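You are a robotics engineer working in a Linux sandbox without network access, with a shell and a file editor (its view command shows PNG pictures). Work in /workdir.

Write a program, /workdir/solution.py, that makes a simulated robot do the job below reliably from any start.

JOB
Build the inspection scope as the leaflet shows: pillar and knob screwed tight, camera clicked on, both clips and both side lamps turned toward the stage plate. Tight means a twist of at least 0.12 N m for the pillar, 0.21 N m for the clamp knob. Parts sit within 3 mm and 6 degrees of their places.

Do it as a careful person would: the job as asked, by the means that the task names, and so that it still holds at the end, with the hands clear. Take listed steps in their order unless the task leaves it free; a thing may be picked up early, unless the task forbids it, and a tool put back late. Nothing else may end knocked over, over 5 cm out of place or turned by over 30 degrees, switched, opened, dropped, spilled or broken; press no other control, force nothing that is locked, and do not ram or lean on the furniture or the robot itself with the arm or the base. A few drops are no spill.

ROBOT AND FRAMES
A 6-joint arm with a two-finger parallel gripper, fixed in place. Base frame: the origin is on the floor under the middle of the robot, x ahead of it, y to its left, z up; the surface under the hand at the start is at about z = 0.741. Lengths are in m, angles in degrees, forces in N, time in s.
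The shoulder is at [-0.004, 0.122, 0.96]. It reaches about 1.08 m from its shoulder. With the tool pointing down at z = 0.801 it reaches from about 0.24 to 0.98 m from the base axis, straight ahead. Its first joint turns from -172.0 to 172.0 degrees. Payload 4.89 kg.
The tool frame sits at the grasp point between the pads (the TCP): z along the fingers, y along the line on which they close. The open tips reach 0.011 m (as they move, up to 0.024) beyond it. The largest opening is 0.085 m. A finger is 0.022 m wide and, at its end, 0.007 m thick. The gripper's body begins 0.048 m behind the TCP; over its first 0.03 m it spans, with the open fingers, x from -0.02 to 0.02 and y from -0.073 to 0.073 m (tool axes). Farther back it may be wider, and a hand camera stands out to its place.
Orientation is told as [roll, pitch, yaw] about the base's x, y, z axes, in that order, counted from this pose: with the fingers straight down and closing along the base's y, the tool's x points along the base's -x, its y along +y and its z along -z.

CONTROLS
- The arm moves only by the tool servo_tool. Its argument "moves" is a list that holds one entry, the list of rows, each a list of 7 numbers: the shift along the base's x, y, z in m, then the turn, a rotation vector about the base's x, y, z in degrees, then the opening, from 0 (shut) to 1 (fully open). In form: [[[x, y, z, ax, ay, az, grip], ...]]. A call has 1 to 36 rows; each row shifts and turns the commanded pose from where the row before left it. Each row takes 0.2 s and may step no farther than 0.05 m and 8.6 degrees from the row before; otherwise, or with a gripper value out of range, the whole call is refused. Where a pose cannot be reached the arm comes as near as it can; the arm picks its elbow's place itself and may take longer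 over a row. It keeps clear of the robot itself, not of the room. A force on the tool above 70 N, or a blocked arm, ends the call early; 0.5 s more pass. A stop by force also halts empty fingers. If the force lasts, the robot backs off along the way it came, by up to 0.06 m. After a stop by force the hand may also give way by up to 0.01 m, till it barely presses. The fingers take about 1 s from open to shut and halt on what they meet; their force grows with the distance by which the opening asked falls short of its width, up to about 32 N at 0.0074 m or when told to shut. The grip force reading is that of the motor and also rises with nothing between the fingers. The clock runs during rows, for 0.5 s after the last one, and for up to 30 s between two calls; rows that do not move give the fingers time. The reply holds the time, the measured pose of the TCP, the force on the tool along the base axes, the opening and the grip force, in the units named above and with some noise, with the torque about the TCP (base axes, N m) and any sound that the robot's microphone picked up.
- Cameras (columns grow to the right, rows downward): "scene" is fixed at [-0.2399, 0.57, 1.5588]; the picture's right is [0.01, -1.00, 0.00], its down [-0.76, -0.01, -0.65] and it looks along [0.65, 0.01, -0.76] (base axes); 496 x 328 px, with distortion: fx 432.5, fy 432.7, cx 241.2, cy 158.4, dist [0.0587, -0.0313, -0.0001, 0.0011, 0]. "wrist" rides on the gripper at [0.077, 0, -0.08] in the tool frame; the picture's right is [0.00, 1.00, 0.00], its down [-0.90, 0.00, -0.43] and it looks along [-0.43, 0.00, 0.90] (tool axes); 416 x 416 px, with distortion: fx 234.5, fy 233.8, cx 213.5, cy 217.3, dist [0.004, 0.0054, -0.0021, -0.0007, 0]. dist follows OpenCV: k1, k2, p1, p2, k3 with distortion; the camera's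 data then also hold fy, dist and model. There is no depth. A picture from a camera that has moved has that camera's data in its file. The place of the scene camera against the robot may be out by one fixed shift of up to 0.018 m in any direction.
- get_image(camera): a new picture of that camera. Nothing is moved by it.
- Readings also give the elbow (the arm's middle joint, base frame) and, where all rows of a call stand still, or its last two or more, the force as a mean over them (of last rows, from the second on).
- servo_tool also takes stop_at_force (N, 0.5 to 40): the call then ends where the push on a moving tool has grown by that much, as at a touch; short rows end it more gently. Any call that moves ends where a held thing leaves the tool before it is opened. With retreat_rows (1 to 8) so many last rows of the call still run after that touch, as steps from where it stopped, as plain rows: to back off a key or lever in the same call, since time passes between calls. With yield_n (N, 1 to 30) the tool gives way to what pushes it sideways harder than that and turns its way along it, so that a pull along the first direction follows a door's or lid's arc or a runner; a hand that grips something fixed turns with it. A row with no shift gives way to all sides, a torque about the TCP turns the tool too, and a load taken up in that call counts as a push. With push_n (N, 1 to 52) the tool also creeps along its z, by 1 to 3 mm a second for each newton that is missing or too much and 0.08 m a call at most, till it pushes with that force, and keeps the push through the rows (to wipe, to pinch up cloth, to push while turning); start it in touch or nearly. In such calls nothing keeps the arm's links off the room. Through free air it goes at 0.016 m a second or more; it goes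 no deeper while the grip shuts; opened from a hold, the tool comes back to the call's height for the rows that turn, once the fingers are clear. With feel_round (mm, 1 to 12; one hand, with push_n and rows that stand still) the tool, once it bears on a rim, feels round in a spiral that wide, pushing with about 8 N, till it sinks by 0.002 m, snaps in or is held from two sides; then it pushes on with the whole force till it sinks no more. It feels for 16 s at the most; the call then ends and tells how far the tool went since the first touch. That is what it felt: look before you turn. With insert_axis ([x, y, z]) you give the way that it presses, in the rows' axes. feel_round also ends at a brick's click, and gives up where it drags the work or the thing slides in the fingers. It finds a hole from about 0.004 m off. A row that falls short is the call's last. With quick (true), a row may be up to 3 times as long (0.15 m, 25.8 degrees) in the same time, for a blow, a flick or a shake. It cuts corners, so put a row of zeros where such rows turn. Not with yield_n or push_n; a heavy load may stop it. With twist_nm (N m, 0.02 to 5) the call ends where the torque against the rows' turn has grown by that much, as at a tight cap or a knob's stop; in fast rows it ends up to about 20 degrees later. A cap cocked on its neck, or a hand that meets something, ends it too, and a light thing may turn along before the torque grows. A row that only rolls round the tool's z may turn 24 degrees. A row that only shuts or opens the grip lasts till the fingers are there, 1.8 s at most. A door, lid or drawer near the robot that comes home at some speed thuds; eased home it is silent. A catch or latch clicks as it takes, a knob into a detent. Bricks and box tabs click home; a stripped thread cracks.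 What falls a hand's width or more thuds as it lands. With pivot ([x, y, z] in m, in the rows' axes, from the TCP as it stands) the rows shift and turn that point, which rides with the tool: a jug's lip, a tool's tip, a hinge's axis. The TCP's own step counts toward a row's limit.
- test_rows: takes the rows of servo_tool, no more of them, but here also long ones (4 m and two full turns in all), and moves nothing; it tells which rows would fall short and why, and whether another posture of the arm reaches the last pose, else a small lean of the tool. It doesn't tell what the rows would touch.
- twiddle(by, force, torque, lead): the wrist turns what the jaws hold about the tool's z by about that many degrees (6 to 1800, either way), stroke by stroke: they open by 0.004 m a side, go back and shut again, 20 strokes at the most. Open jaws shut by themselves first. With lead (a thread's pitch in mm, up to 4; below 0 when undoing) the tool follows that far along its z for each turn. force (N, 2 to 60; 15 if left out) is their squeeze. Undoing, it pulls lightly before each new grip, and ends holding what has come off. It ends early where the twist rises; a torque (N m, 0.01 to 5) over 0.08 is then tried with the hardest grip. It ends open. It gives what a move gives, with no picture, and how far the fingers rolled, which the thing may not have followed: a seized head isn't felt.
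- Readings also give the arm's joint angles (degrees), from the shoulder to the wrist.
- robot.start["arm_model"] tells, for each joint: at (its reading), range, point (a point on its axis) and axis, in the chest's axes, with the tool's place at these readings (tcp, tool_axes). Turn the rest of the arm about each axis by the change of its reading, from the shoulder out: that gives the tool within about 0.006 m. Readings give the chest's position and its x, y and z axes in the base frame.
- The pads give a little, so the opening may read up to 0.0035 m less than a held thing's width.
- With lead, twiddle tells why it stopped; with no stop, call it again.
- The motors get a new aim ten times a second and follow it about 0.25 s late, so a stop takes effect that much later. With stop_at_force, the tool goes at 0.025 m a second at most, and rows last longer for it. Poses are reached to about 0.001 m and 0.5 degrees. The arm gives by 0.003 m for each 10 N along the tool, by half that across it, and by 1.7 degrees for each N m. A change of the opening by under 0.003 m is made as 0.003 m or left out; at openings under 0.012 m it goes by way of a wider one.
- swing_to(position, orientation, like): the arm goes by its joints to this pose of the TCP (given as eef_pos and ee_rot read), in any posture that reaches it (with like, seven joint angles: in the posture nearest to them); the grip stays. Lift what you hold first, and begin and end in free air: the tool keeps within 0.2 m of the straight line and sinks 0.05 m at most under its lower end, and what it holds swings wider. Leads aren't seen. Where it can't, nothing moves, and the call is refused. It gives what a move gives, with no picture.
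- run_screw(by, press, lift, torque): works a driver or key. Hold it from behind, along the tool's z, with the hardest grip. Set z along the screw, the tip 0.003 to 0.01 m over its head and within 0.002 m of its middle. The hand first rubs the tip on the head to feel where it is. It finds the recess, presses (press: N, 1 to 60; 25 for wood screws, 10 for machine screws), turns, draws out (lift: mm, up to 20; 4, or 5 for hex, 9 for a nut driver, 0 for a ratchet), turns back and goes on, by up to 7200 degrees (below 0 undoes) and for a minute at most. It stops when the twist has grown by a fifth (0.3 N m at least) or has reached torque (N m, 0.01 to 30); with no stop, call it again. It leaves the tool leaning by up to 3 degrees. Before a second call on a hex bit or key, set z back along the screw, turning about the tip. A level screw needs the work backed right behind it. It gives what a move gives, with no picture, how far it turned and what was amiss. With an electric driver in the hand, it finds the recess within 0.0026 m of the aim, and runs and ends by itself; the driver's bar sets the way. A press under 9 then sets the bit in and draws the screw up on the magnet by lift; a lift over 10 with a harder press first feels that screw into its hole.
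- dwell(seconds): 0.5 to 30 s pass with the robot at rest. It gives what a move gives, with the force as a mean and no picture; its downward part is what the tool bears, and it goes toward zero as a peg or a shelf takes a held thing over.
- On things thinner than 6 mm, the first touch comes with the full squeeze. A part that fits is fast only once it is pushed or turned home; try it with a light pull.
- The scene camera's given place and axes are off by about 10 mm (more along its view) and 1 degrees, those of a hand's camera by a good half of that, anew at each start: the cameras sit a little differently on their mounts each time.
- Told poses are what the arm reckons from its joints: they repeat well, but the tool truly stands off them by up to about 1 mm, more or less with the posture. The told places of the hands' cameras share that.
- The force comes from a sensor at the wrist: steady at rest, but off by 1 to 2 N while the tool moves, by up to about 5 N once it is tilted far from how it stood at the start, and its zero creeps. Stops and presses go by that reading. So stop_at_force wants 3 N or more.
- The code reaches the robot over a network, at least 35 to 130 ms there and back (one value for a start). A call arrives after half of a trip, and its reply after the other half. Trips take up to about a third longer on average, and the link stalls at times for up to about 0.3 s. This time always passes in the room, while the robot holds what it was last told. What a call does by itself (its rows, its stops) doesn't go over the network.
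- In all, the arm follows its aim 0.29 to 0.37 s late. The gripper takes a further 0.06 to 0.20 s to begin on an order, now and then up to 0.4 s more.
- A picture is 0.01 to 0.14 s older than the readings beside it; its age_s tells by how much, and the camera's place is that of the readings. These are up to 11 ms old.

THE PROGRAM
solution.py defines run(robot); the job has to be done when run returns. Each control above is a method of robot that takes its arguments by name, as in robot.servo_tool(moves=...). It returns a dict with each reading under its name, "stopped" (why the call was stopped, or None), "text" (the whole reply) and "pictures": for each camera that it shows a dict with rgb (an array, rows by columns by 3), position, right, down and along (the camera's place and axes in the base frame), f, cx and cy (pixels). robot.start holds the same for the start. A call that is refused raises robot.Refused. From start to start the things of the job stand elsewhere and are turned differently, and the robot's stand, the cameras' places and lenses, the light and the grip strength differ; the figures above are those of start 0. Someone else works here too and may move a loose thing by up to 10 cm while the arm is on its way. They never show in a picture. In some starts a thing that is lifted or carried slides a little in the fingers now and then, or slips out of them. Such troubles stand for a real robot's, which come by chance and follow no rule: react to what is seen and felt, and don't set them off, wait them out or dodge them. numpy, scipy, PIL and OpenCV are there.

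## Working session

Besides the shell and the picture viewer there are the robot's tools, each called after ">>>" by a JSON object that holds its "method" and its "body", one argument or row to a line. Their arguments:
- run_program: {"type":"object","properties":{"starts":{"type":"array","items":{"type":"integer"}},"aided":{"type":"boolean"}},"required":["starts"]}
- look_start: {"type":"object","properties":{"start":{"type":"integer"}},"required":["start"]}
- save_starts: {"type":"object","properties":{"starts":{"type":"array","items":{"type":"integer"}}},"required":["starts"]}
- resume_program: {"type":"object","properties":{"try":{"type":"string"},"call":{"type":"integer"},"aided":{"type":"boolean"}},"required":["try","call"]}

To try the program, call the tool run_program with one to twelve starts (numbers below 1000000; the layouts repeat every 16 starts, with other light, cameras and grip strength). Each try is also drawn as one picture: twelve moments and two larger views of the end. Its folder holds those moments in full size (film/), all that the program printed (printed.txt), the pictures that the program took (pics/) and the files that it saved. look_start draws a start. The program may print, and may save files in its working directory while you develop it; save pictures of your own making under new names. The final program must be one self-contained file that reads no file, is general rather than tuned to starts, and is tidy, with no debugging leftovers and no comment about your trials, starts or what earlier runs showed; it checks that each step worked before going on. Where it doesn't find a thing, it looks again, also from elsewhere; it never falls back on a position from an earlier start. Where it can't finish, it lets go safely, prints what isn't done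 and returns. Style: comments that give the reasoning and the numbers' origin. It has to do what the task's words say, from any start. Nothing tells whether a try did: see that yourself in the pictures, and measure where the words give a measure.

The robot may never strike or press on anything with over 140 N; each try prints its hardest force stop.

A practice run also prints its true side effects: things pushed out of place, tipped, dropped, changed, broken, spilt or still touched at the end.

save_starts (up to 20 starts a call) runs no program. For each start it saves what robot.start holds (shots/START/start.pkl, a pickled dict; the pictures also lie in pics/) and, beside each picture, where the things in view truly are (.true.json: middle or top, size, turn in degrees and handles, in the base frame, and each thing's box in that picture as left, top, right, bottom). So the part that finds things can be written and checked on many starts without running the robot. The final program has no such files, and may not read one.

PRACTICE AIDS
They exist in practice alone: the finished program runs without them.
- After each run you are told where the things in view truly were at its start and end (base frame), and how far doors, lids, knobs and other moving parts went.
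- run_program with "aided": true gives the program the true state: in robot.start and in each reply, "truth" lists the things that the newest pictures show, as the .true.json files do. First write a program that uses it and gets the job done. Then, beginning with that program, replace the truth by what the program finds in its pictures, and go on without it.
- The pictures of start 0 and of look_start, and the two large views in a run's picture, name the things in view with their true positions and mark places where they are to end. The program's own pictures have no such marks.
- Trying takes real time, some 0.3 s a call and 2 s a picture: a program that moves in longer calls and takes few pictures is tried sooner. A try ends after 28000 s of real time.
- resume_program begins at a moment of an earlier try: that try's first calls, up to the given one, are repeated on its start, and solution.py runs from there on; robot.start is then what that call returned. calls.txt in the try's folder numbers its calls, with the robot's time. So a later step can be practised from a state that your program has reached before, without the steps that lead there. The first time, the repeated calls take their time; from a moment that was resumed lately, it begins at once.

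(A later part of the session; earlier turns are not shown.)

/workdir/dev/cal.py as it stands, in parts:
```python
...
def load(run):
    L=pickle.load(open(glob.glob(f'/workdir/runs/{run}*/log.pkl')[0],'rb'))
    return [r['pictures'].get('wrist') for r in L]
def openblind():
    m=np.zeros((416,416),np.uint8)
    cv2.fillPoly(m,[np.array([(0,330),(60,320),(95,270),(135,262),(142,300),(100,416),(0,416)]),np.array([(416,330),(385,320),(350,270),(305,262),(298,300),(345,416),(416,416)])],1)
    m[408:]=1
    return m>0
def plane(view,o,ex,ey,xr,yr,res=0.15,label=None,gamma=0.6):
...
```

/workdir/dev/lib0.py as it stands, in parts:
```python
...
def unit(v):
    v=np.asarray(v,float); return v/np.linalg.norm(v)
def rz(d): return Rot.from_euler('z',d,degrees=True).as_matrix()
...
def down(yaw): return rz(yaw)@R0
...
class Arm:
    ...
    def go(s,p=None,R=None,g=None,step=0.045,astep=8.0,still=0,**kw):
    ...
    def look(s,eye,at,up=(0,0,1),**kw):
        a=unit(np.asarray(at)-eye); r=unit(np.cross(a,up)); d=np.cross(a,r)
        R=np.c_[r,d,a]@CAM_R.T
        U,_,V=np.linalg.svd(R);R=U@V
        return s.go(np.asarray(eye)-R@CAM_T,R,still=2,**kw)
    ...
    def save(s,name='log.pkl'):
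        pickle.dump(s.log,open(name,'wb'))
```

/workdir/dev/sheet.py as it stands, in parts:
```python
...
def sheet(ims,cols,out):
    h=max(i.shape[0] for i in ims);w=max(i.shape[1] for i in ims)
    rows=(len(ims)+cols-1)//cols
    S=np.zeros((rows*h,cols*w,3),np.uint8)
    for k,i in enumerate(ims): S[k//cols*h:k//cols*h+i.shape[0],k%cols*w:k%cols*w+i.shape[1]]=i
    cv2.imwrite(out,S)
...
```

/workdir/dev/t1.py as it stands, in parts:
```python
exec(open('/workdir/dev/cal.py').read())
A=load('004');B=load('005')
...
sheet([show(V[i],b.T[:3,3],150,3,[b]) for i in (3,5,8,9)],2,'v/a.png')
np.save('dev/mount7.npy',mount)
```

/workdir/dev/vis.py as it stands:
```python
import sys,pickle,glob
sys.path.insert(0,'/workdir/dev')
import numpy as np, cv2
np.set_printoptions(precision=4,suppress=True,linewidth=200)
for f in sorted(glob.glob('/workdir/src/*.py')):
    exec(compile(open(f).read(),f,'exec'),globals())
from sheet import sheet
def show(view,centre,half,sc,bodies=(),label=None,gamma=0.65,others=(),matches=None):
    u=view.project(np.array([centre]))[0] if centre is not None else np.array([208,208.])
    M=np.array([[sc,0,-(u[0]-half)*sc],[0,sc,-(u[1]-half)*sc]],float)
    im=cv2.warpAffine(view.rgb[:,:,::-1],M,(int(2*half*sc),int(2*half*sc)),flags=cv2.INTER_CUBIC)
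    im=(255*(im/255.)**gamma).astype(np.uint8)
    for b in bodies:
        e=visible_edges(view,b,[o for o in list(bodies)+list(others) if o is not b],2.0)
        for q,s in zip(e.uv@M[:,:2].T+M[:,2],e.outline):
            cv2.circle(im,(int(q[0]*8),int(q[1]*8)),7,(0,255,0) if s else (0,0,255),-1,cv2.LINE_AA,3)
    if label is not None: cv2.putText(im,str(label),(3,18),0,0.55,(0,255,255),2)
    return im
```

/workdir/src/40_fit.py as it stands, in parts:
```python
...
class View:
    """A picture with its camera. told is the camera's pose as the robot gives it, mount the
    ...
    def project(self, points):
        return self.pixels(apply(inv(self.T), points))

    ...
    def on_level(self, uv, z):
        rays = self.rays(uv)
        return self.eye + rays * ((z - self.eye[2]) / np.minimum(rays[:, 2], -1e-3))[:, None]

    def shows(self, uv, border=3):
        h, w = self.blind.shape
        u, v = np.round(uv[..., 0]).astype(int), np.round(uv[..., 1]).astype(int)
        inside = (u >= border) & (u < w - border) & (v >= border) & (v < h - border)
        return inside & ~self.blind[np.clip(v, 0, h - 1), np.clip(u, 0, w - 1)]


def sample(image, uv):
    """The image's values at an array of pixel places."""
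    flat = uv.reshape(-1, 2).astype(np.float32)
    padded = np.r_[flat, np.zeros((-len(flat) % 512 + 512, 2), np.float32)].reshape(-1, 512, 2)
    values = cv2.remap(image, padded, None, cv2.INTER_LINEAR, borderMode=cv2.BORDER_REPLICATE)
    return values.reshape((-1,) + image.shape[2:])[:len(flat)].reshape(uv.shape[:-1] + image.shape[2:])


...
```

View /workdir/v/a.png

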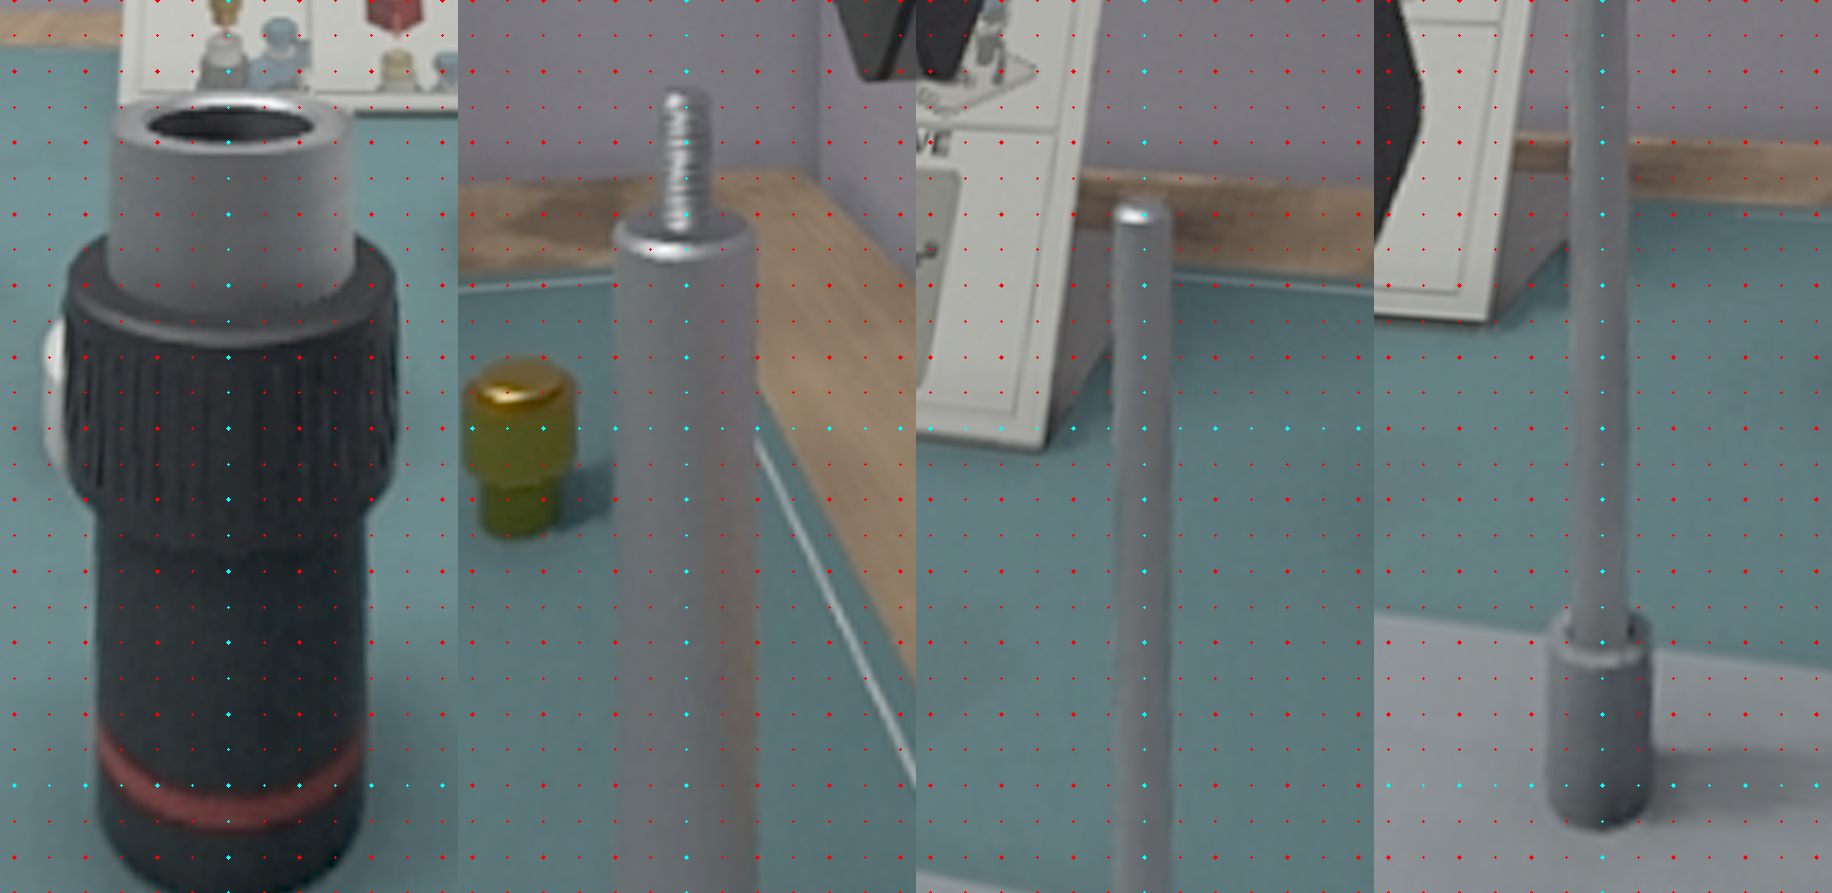

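View /workdir/v/b.png

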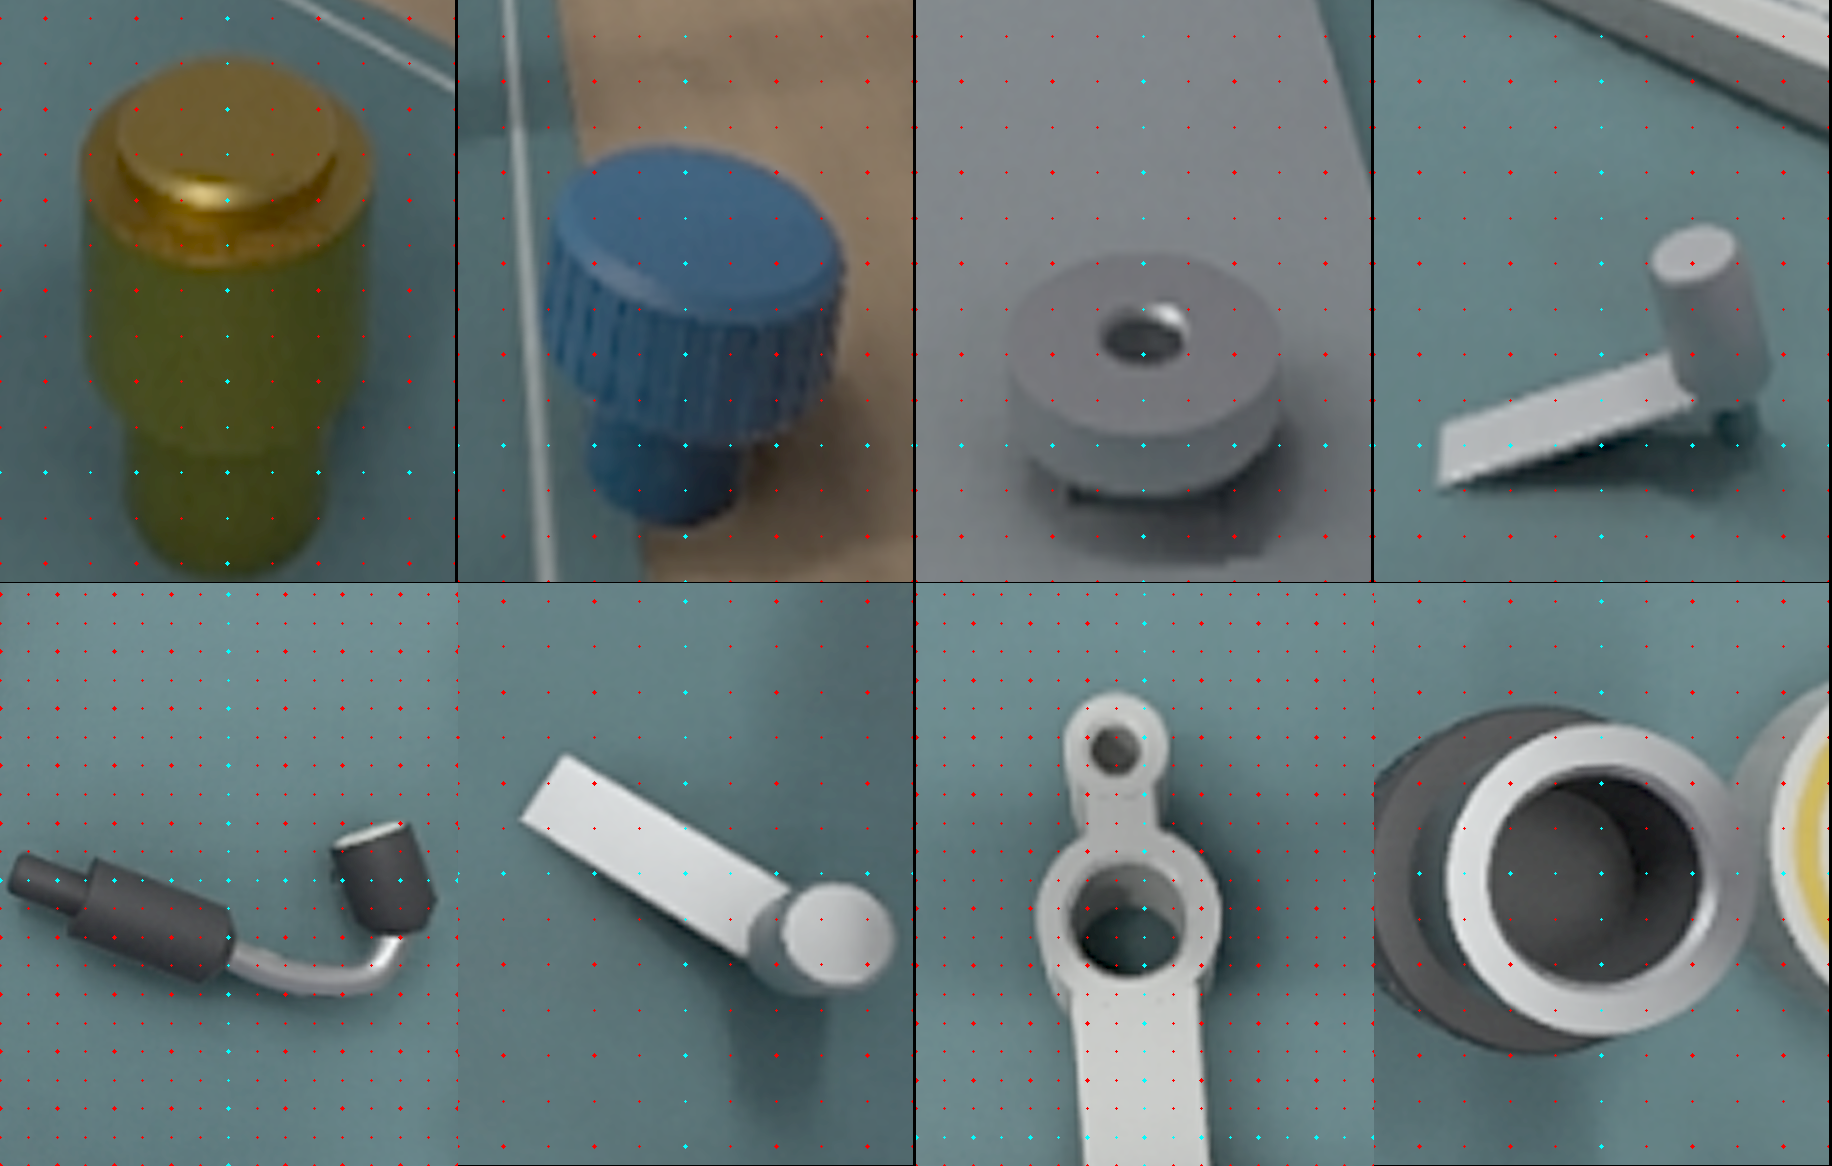

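```bash
cd /workdir; cat > dev/t2.py <<'EOF'
exec(open('/workdir/dev/cal.py').read())
A=load('004');B=load('005');M=np.load('dev/mount7.npy');bl=openblind()
V=[View(p,M,bl) for p in A[:6]+[B[23],B[25],B[21]]]
res=0.0008
xs=np.arange(1.25,0.42,-res);ys=np.arange(0.55,-0.58,-res)
Xg,Yg=np.meshgrid(xs,ys,indexing='ij');W=np.stack([Xg,Yg,Xg*0+0.742],-1).reshape(-1,3)
best=np.full(len(W),1e9);im=np.zeros((len(W),3),np.uint8)
for v in V:
    uv=v.project(W);d=np.hypot(*(W[:,:2]-v.eye[:2]).T)/(v.eye[2]-.742)+1e10*(~v.shows(uv))
    k=d<best;im[k]=sample(v.rgb,uv[k]);best=np.minimum(best,d)
im=im.reshape(len(xs),len(ys),3)[:,:,::-1];im=(255*(im/255.)**0.7).astype(np.uint8).copy()
for x in np.arange(0.45,1.25,0.05):
    cv2.putText(im,'%.2f'%x,(2,int((1.25-x)/res)),0,0.4,(0,255,255))
    for y in np.arange(-0.55,0.55,0.05): cv2.circle(im,(int((0.55-y)/res),int((1.25-x)/res)),1,(0,0,255),-1)
for y in np.arange(-0.55,0.55,0.05): cv2.putText(im,'%.2f'%y,(int((0.55-y)/res)-15,12),0,0.4,(0,255,255))
cv2.imwrite('v/a.png',im)
print(V[1].on_level([(87,66),(78,5)],0.0), V[2].on_level([(156,66),(153,5)],0.0))
EOF
python3 dev/t2.py
```

```text
[[ 0.3844 -0.4977  0.    ]
 [ 0.205  -0.4844  0.    ]] [[ 0.3827 -0.4802  0.    ]
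 [ 0.2026 -0.4702  0.    ]]
```

View /workdir/v/a.png

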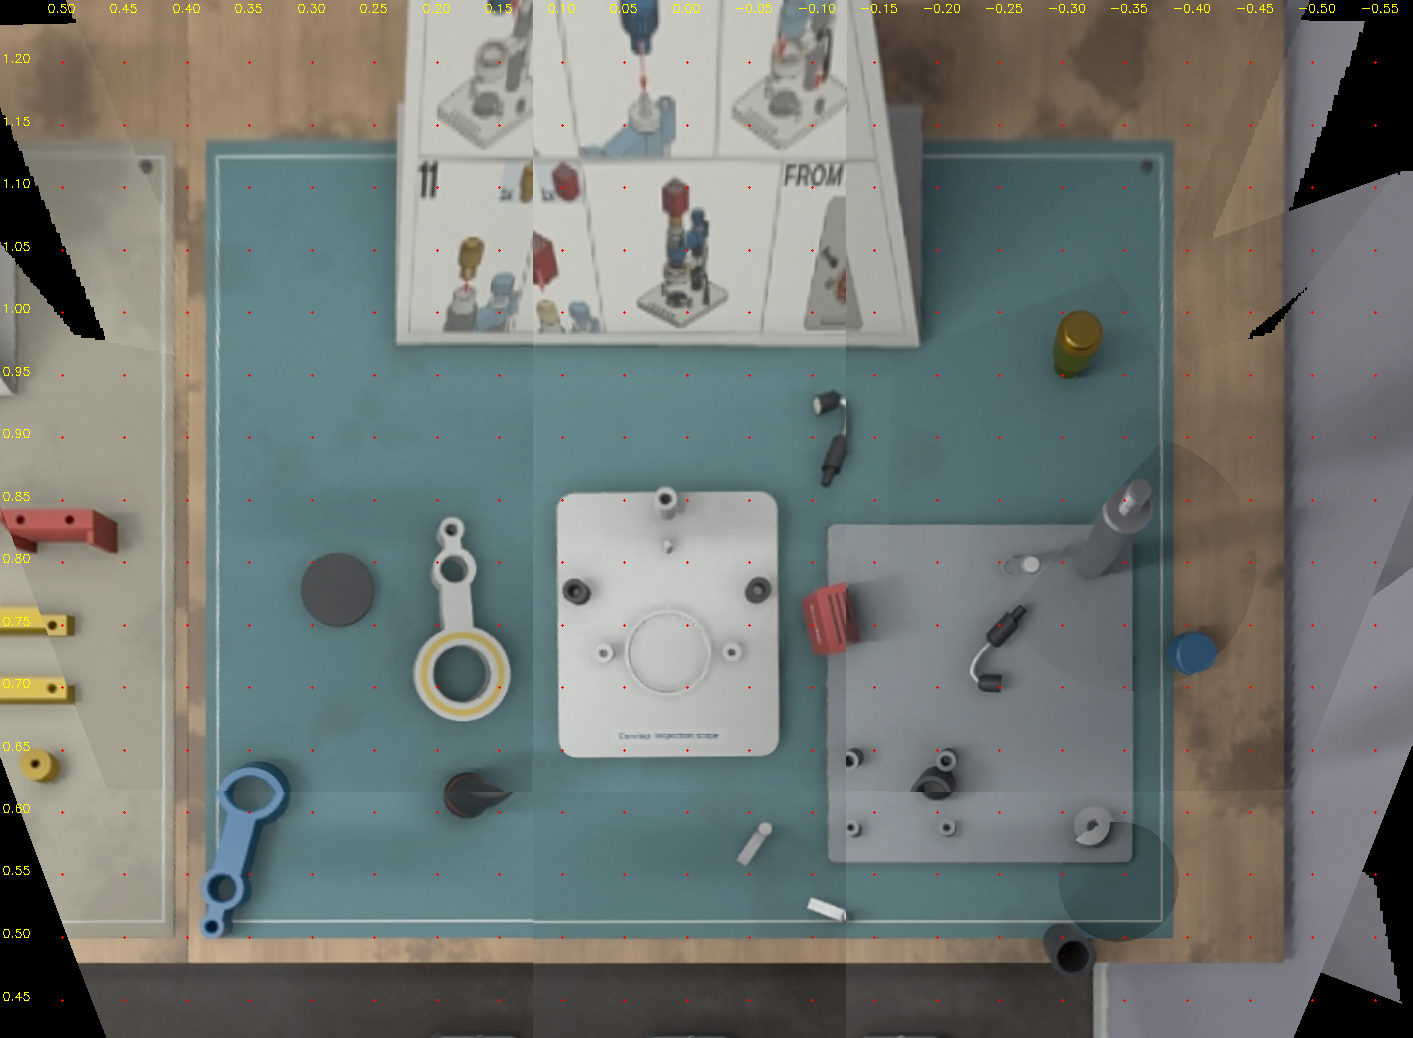

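```bash
cd /workdir; cat dev/lib0.py > solution.py; cat >> solution.py <<'EOF'
def run(robot):
    a=Arm(robot)
    sc=robot.start['pictures']['scene']
    def pic(cam):
        a.pic(cam); a.log[-1]['last']={k:v for k,v in a.last.items() if k!='pictures'}
    def view(c,yaw,h,off=0.045):
        R=down(yaw); f=rz(yaw)@[1,0,0]
        p=np.array([c[0],c[1],h])+f*(0.077-off)
        a.go(p,R,still=3); pic('wrist')
    def obl(c,yaw,el,d):
        f=rz(yaw)@[np.cos(np.radians(el)),0,-np.sin(np.radians(el))]
        a.go([a.p[0],a.p[1],0.95])
        a.look(np.array(c)-f*d+[0,0,0.12],np.array(c)+[0,0,0.12],up=(0,0,-1))
        a.look(np.array(c)-f*d,c,up=(0,0,-1)); a.go(still=2); pic('wrist')
    if sc['position'][0]>0:
        z=unit(sc['down']); x=unit(sc['along']); R=np.c_[x,np.cross(z,x),z]
        R=Rot.from_matrix(R).as_matrix()
        p=sc['position']+0.33*sc['along']+0.1*z
        a.go(p,down(90)); print(a.last['text'])
        for ang,g in ((0,1),(0,0.36),(0,0),(-90,0),(-90,1)):
            a.go(p,R@rz(ang),g,still=6); pic('scene'); print(a.last['joint angles'],a.last['eef_pos'],p)
    else:
        for c,y in (((0.511,0.671),45),((0.511,0.671),135),((0.511,0.671),-45)): view(c,y,0.87)
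        obl((0.511,0.671,0.754),45,45,0.2)
        a.go([a.p[0],a.p[1],0.96])
        for c in ((0.749,0.32),(0.552,0.334),(0.348,0.513)):
            view(c,45,0.96)
            for y in (45,-15,105) if c[0]<0.7 else (0,-45,30): view(c,y,0.80)
            a.go([a.p[0],a.p[1],0.96])
        obl((0.348,0.513,0.75),58,30,0.15)
    a.save()
EOF
```

```text
(no output)
```

>>> {"method": "run_program", "body": {
  "starts": [7,2],
  "aided": true
}}

```text
start 7: the program ran to its end; ended at 20 s after 11 calls; force stops 0; side effects: none; picture: runs/006_start7/film.png
truly, at the start (base frame, m): scope base middle [0.75, 0.014, 0.76], turned -90.0 degrees; stage plate middle [0.778, 0.279, 0.746], turned 98.0 degrees; stage clip middle [0.522, -0.114, 0.75], turned 67.0 degrees; side lamp middle [0.897, -0.11, 0.749], turned 69.0 degrees; stage clip middle [0.575, -0.053, 0.75], turned 146.0 degrees; side lamp middle [0.73, -0.255, 0.754], turned -134.0 degrees; guide rod middle [0.796, -0.258, 0.813], turned -90.0 degrees; long sleeve middle [0.494, -0.3, 0.772], turned 97.0 degrees; short sleeve middle [0.624, -0.201, 0.762], turned -1.0 degrees; ring lamp middle [0.753, 0.186, 0.751], turned -86.0 degrees; lens arm middle [0.571, 0.355, 0.753], turned 75.0 degrees; top washer middle [0.586, -0.322, 0.757], turned -90.0 degrees; zoom lens middle [0.614, 0.176, 0.789], turned -22.0 degrees; camera adapter middle [0.958, -0.306, 0.762], turned -77.0 degrees; pillar middle [0.796, -0.322, 0.821], turned -90.0 degrees; clamp knob middle [0.729, -0.396, 0.755], turned 50.0 degrees
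truly, at the end (base frame, m): scope base middle [0.75, 0.014, 0.76], turned -90.0 degrees; stage plate middle [0.778, 0.279, 0.746], turned 98.0 degrees; stage clip middle [0.522, -0.114, 0.75], turned 67.0 degrees; side lamp middle [0.897, -0.11, 0.749], turned 69.0 degrees; long sleeve middle [0.494, -0.3, 0.772], turned 97.0 degrees; ring lamp middle [0.753, 0.186, 0.751], turned -86.0 degrees; lens arm middle [0.571, 0.355, 0.753], turned 75.0 degrees; camera adapter middle [0.958, -0.306, 0.762], turned -77.0 degrees; thumb nut middle [0.575, 0.545, 0.749], turned -90.0 degrees; thumb nut middle [0.575, 0.615, 0.749], turned -90.0 degrees; thumb nut middle [0.635, 0.51, 0.749], turned -90.0 degrees; thumb nut middle [0.635, 0.58, 0.749], turned -90.0 degrees; clamp bar middle [0.695, 0.545, 0.747], turned -90.0 degrees; clamp bar middle [0.75, 0.545, 0.747], turned -90.0 degrees
time_s: 3.1
eef_pos: [0.5292, 0.5389, 1.1294]
ee_rot: [-0.2, 0.1, 90.2]
wrist_force: [-0.7, -1.0, 0.1]
wrist_torque: [0.17, -0.07, -0.01]
gripper_width: 0.0853
grasp_force: 0.1
joint angles: [38.2, 29.9, 0.0, 53.8, 83.8, 90.1, -52.0]
elbow: [0.2221, 0.1371, 1.3279]
joints allow a turn about the tool's z of: [220.0, -120.0]
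chest position: [-0.0, 0.0002, 0.9601]
chest axes: [[1.0, 0.0, 0.0], [0.0, 1.0, 0.0], [0.0, 0.0, 1.0]]
[23.8, 19.2, 0.0, 81.6, 108.7, 45.6, -78.8] [0.5295, 0.5393, 1.1301] [0.52955596 0.53880913 1.13020086]
[23.8, 19.2, 0.0, 81.6, 108.7, 45.6, -78.8] [0.5295, 0.5392, 1.1302] [0.52955596 0.53880913 1.13020086]
[23.8, 19.2, 0.0, 81.6, 108.7, 45.6, -78.8] [0.5295, 0.5392, 1.1301] [0.52955596 0.53880913 1.13020086]
[23.9, 19.2, 0.0, 81.6, 108.6, 45.6, -169.0] [0.5295, 0.5393, 1.1302] [0.52955596 0.53880913 1.13020086]
[23.9, 19.2, 0.0, 81.6, 108.6, 45.6, -169.0] [0.5295, 0.5393, 1.1302] [0.52955596 0.53880913 1.13020086]

start 2: the program ran to its end; ended at 68 s after 44 calls; force stops 0; side effects: none; picture: runs/006_start2/film.png
truly, at the start (base frame, m): scope base middle [0.511, 0.671, 0.76], turned -45.0 degrees; stage plate middle [0.343, 0.877, 0.746], turned 138.0 degrees; stage clip middle [0.749, 0.32, 0.745], turned 63.0 degrees; side lamp middle [0.691, 0.261, 0.747], turned 104.0 degrees; stage clip middle [0.348, 0.513, 0.75], turned 148.0 degrees; side lamp middle [0.765, 0.386, 0.753], turned 19.0 degrees; guide rod middle [0.745, 0.522, 0.813], turned -45.0 degrees; long sleeve middle [0.623, 0.393, 0.777], turned 114.0 degrees; short sleeve middle [0.898, 0.633, 0.757], turned -20.0 degrees; ring lamp middle [0.424, 0.925, 0.751], turned 42.0 degrees; lens arm middle [0.182, 0.807, 0.753], turned 160.0 degrees; top washer middle [0.642, 0.328, 0.757], turned -45.0 degrees; zoom lens middle [0.411, 0.76, 0.789], turned -79.0 degrees; camera adapter middle [0.552, 0.334, 0.758], turned -45.0 degrees; pillar middle [0.79, 0.477, 0.821], turned -45.0 degrees; clamp knob middle [0.478, 0.389, 0.755], turned 115.0 degrees
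truly, at the end (base frame, m): scope base middle [0.511, 0.671, 0.76], turned -45.0 degrees; stage plate middle [0.343, 0.877, 0.746], turned 138.0 degrees; stage clip middle [0.749, 0.32, 0.745], turned 63.0 degrees; side lamp middle [0.691, 0.261, 0.747], turned 104.0 degrees; stage clip middle [0.348, 0.513, 0.75], turned 148.0 degrees; side lamp middle [0.765, 0.386, 0.753], turned 19.0 degrees; guide rod middle [0.745, 0.522, 0.813], turned -45.0 degrees; long sleeve middle [0.623, 0.393, 0.777], turned 114.0 degrees; short sleeve middle [0.898, 0.633, 0.757], turned -20.0 degrees; ring lamp middle [0.424, 0.925, 0.751], turned 42.0 degrees; lens arm middle [0.182, 0.807, 0.753], turned 160.0 degrees; top washer middle [0.642, 0.328, 0.757], turned -45.0 degrees; zoom lens middle [0.411, 0.76, 0.789], turned -79.0 degrees; camera adapter middle [0.552, 0.334, 0.758], turned -45.0 degrees; pillar middle [0.79, 0.477, 0.821], turned -45.0 degrees; clamp knob middle [0.478, 0.389, 0.755], turned 115.0 degrees
STOP stopped in row 11: the arm was blocked (forearm on something outside); the commanded pose is now the measured one
STOP stopped in row 3: the arm was blocked; the commanded pose is now the measured one
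STOP stopped in row 4: the arm was blocked (forearm on something outside); the commanded pose is now the measured one
STOP stopped in row 3: the arm was blocked; the commanded pose is now the measured one
```

```bash
cd /workdir; cat > dev/t2.py <<'EOF'
exec(open('/workdir/dev/cal.py').read())
L=pickle.load(open('runs/006_start7/log.pkl','rb'))
ims=[]
for i in (0,2,3,4):
    r=L[i];v=View(r['pictures']['scene']);l=r['last']
    R=Rotation.from_euler('xyz',l['ee_rot'],degrees=True).as_matrix()@np.diag([-1,1,-1.])
    ims.append(plane(v,l['eef_pos'],R[:,1] if i<3 else -R[:,0],-R[:,2],(-110,110),(-35,225),res=0.4,gamma=0.45))
sheet(ims,4,'v/a.png')
L=pickle.load(open('runs/006_start2/log.pkl','rb'))
ims=[]
for i,r in enumerate(L[4:]):
    v=View(r['pictures']['wrist']);print(i+4,r['last']['eef_pos'],r['last']['joint angles'])
    c=((0.749,0.32,.746),(0.552,0.334,.758),(0.348,0.513,.75),(0.348,0.513,.75))[i//4]
    if i%4 or i==12: ims.append(show(v,c,60,3.5,label=i+4))
sheet(ims,4,'v/b.png')
EOF
python3 dev/t2.py
```

```text
4 [0.7403, 0.3747, 0.9599] [18.6, 40.4, 0.0, 62.0, 103.8, 89.2, -26.4]
5 [0.7467, 0.3658, 0.9322] [17.9, 41.9, 0.0, 63.4, 106.3, 89.4, -19.4]
6 [0.7402, 0.3706, 0.9168] [18.6, 41.8, 0.0, 66.2, 109.6, 89.7, -4.5]
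7 [0.7392, 0.3724, 0.8889] [18.7, 43.5, 0.0, 67.3, 111.7, 89.8, -6.2]
8 [0.575, 0.3566, 0.9595] [22.3, 20.9, 0.0, 92.5, 113.5, 90.0, -22.5]
9 [0.5745, 0.357, 0.7995] [22.4, 33.0, 0.0, 101.5, 134.6, 90.0, -22.4]
10 [0.583, 0.3252, 0.7997] [19.3, 32.0, 0.0, 103.3, 135.4, 89.9, 34.3]
11 [0.5445, 0.3642, 0.7997] [24.1, 31.0, 0.0, 105.1, 136.2, 89.8, -80.7]
12 [0.3716, 0.5347, 0.96] [47.2, 20.0, 0.0, 93.8, 113.8, 90.0, 2.4]
13 [0.3718, 0.5344, 0.7998] [47.2, 32.2, 0.0, 102.8, 135.2, 90.0, 2.4]
14 [0.3798, 0.503, 0.8003] [44.6, 30.0, 0.0, 106.9, 137.1, 90.0, 59.7]
15 [0.3412, 0.5416, 0.8001] [49.8, 31.4, 0.0, 104.4, 135.8, 89.9, -55.0]
16 [0.3385, 0.4926, 0.8022] [43.2, 31.0, 0.0, 133.3, 197.7, 81.9, -12.3]
```

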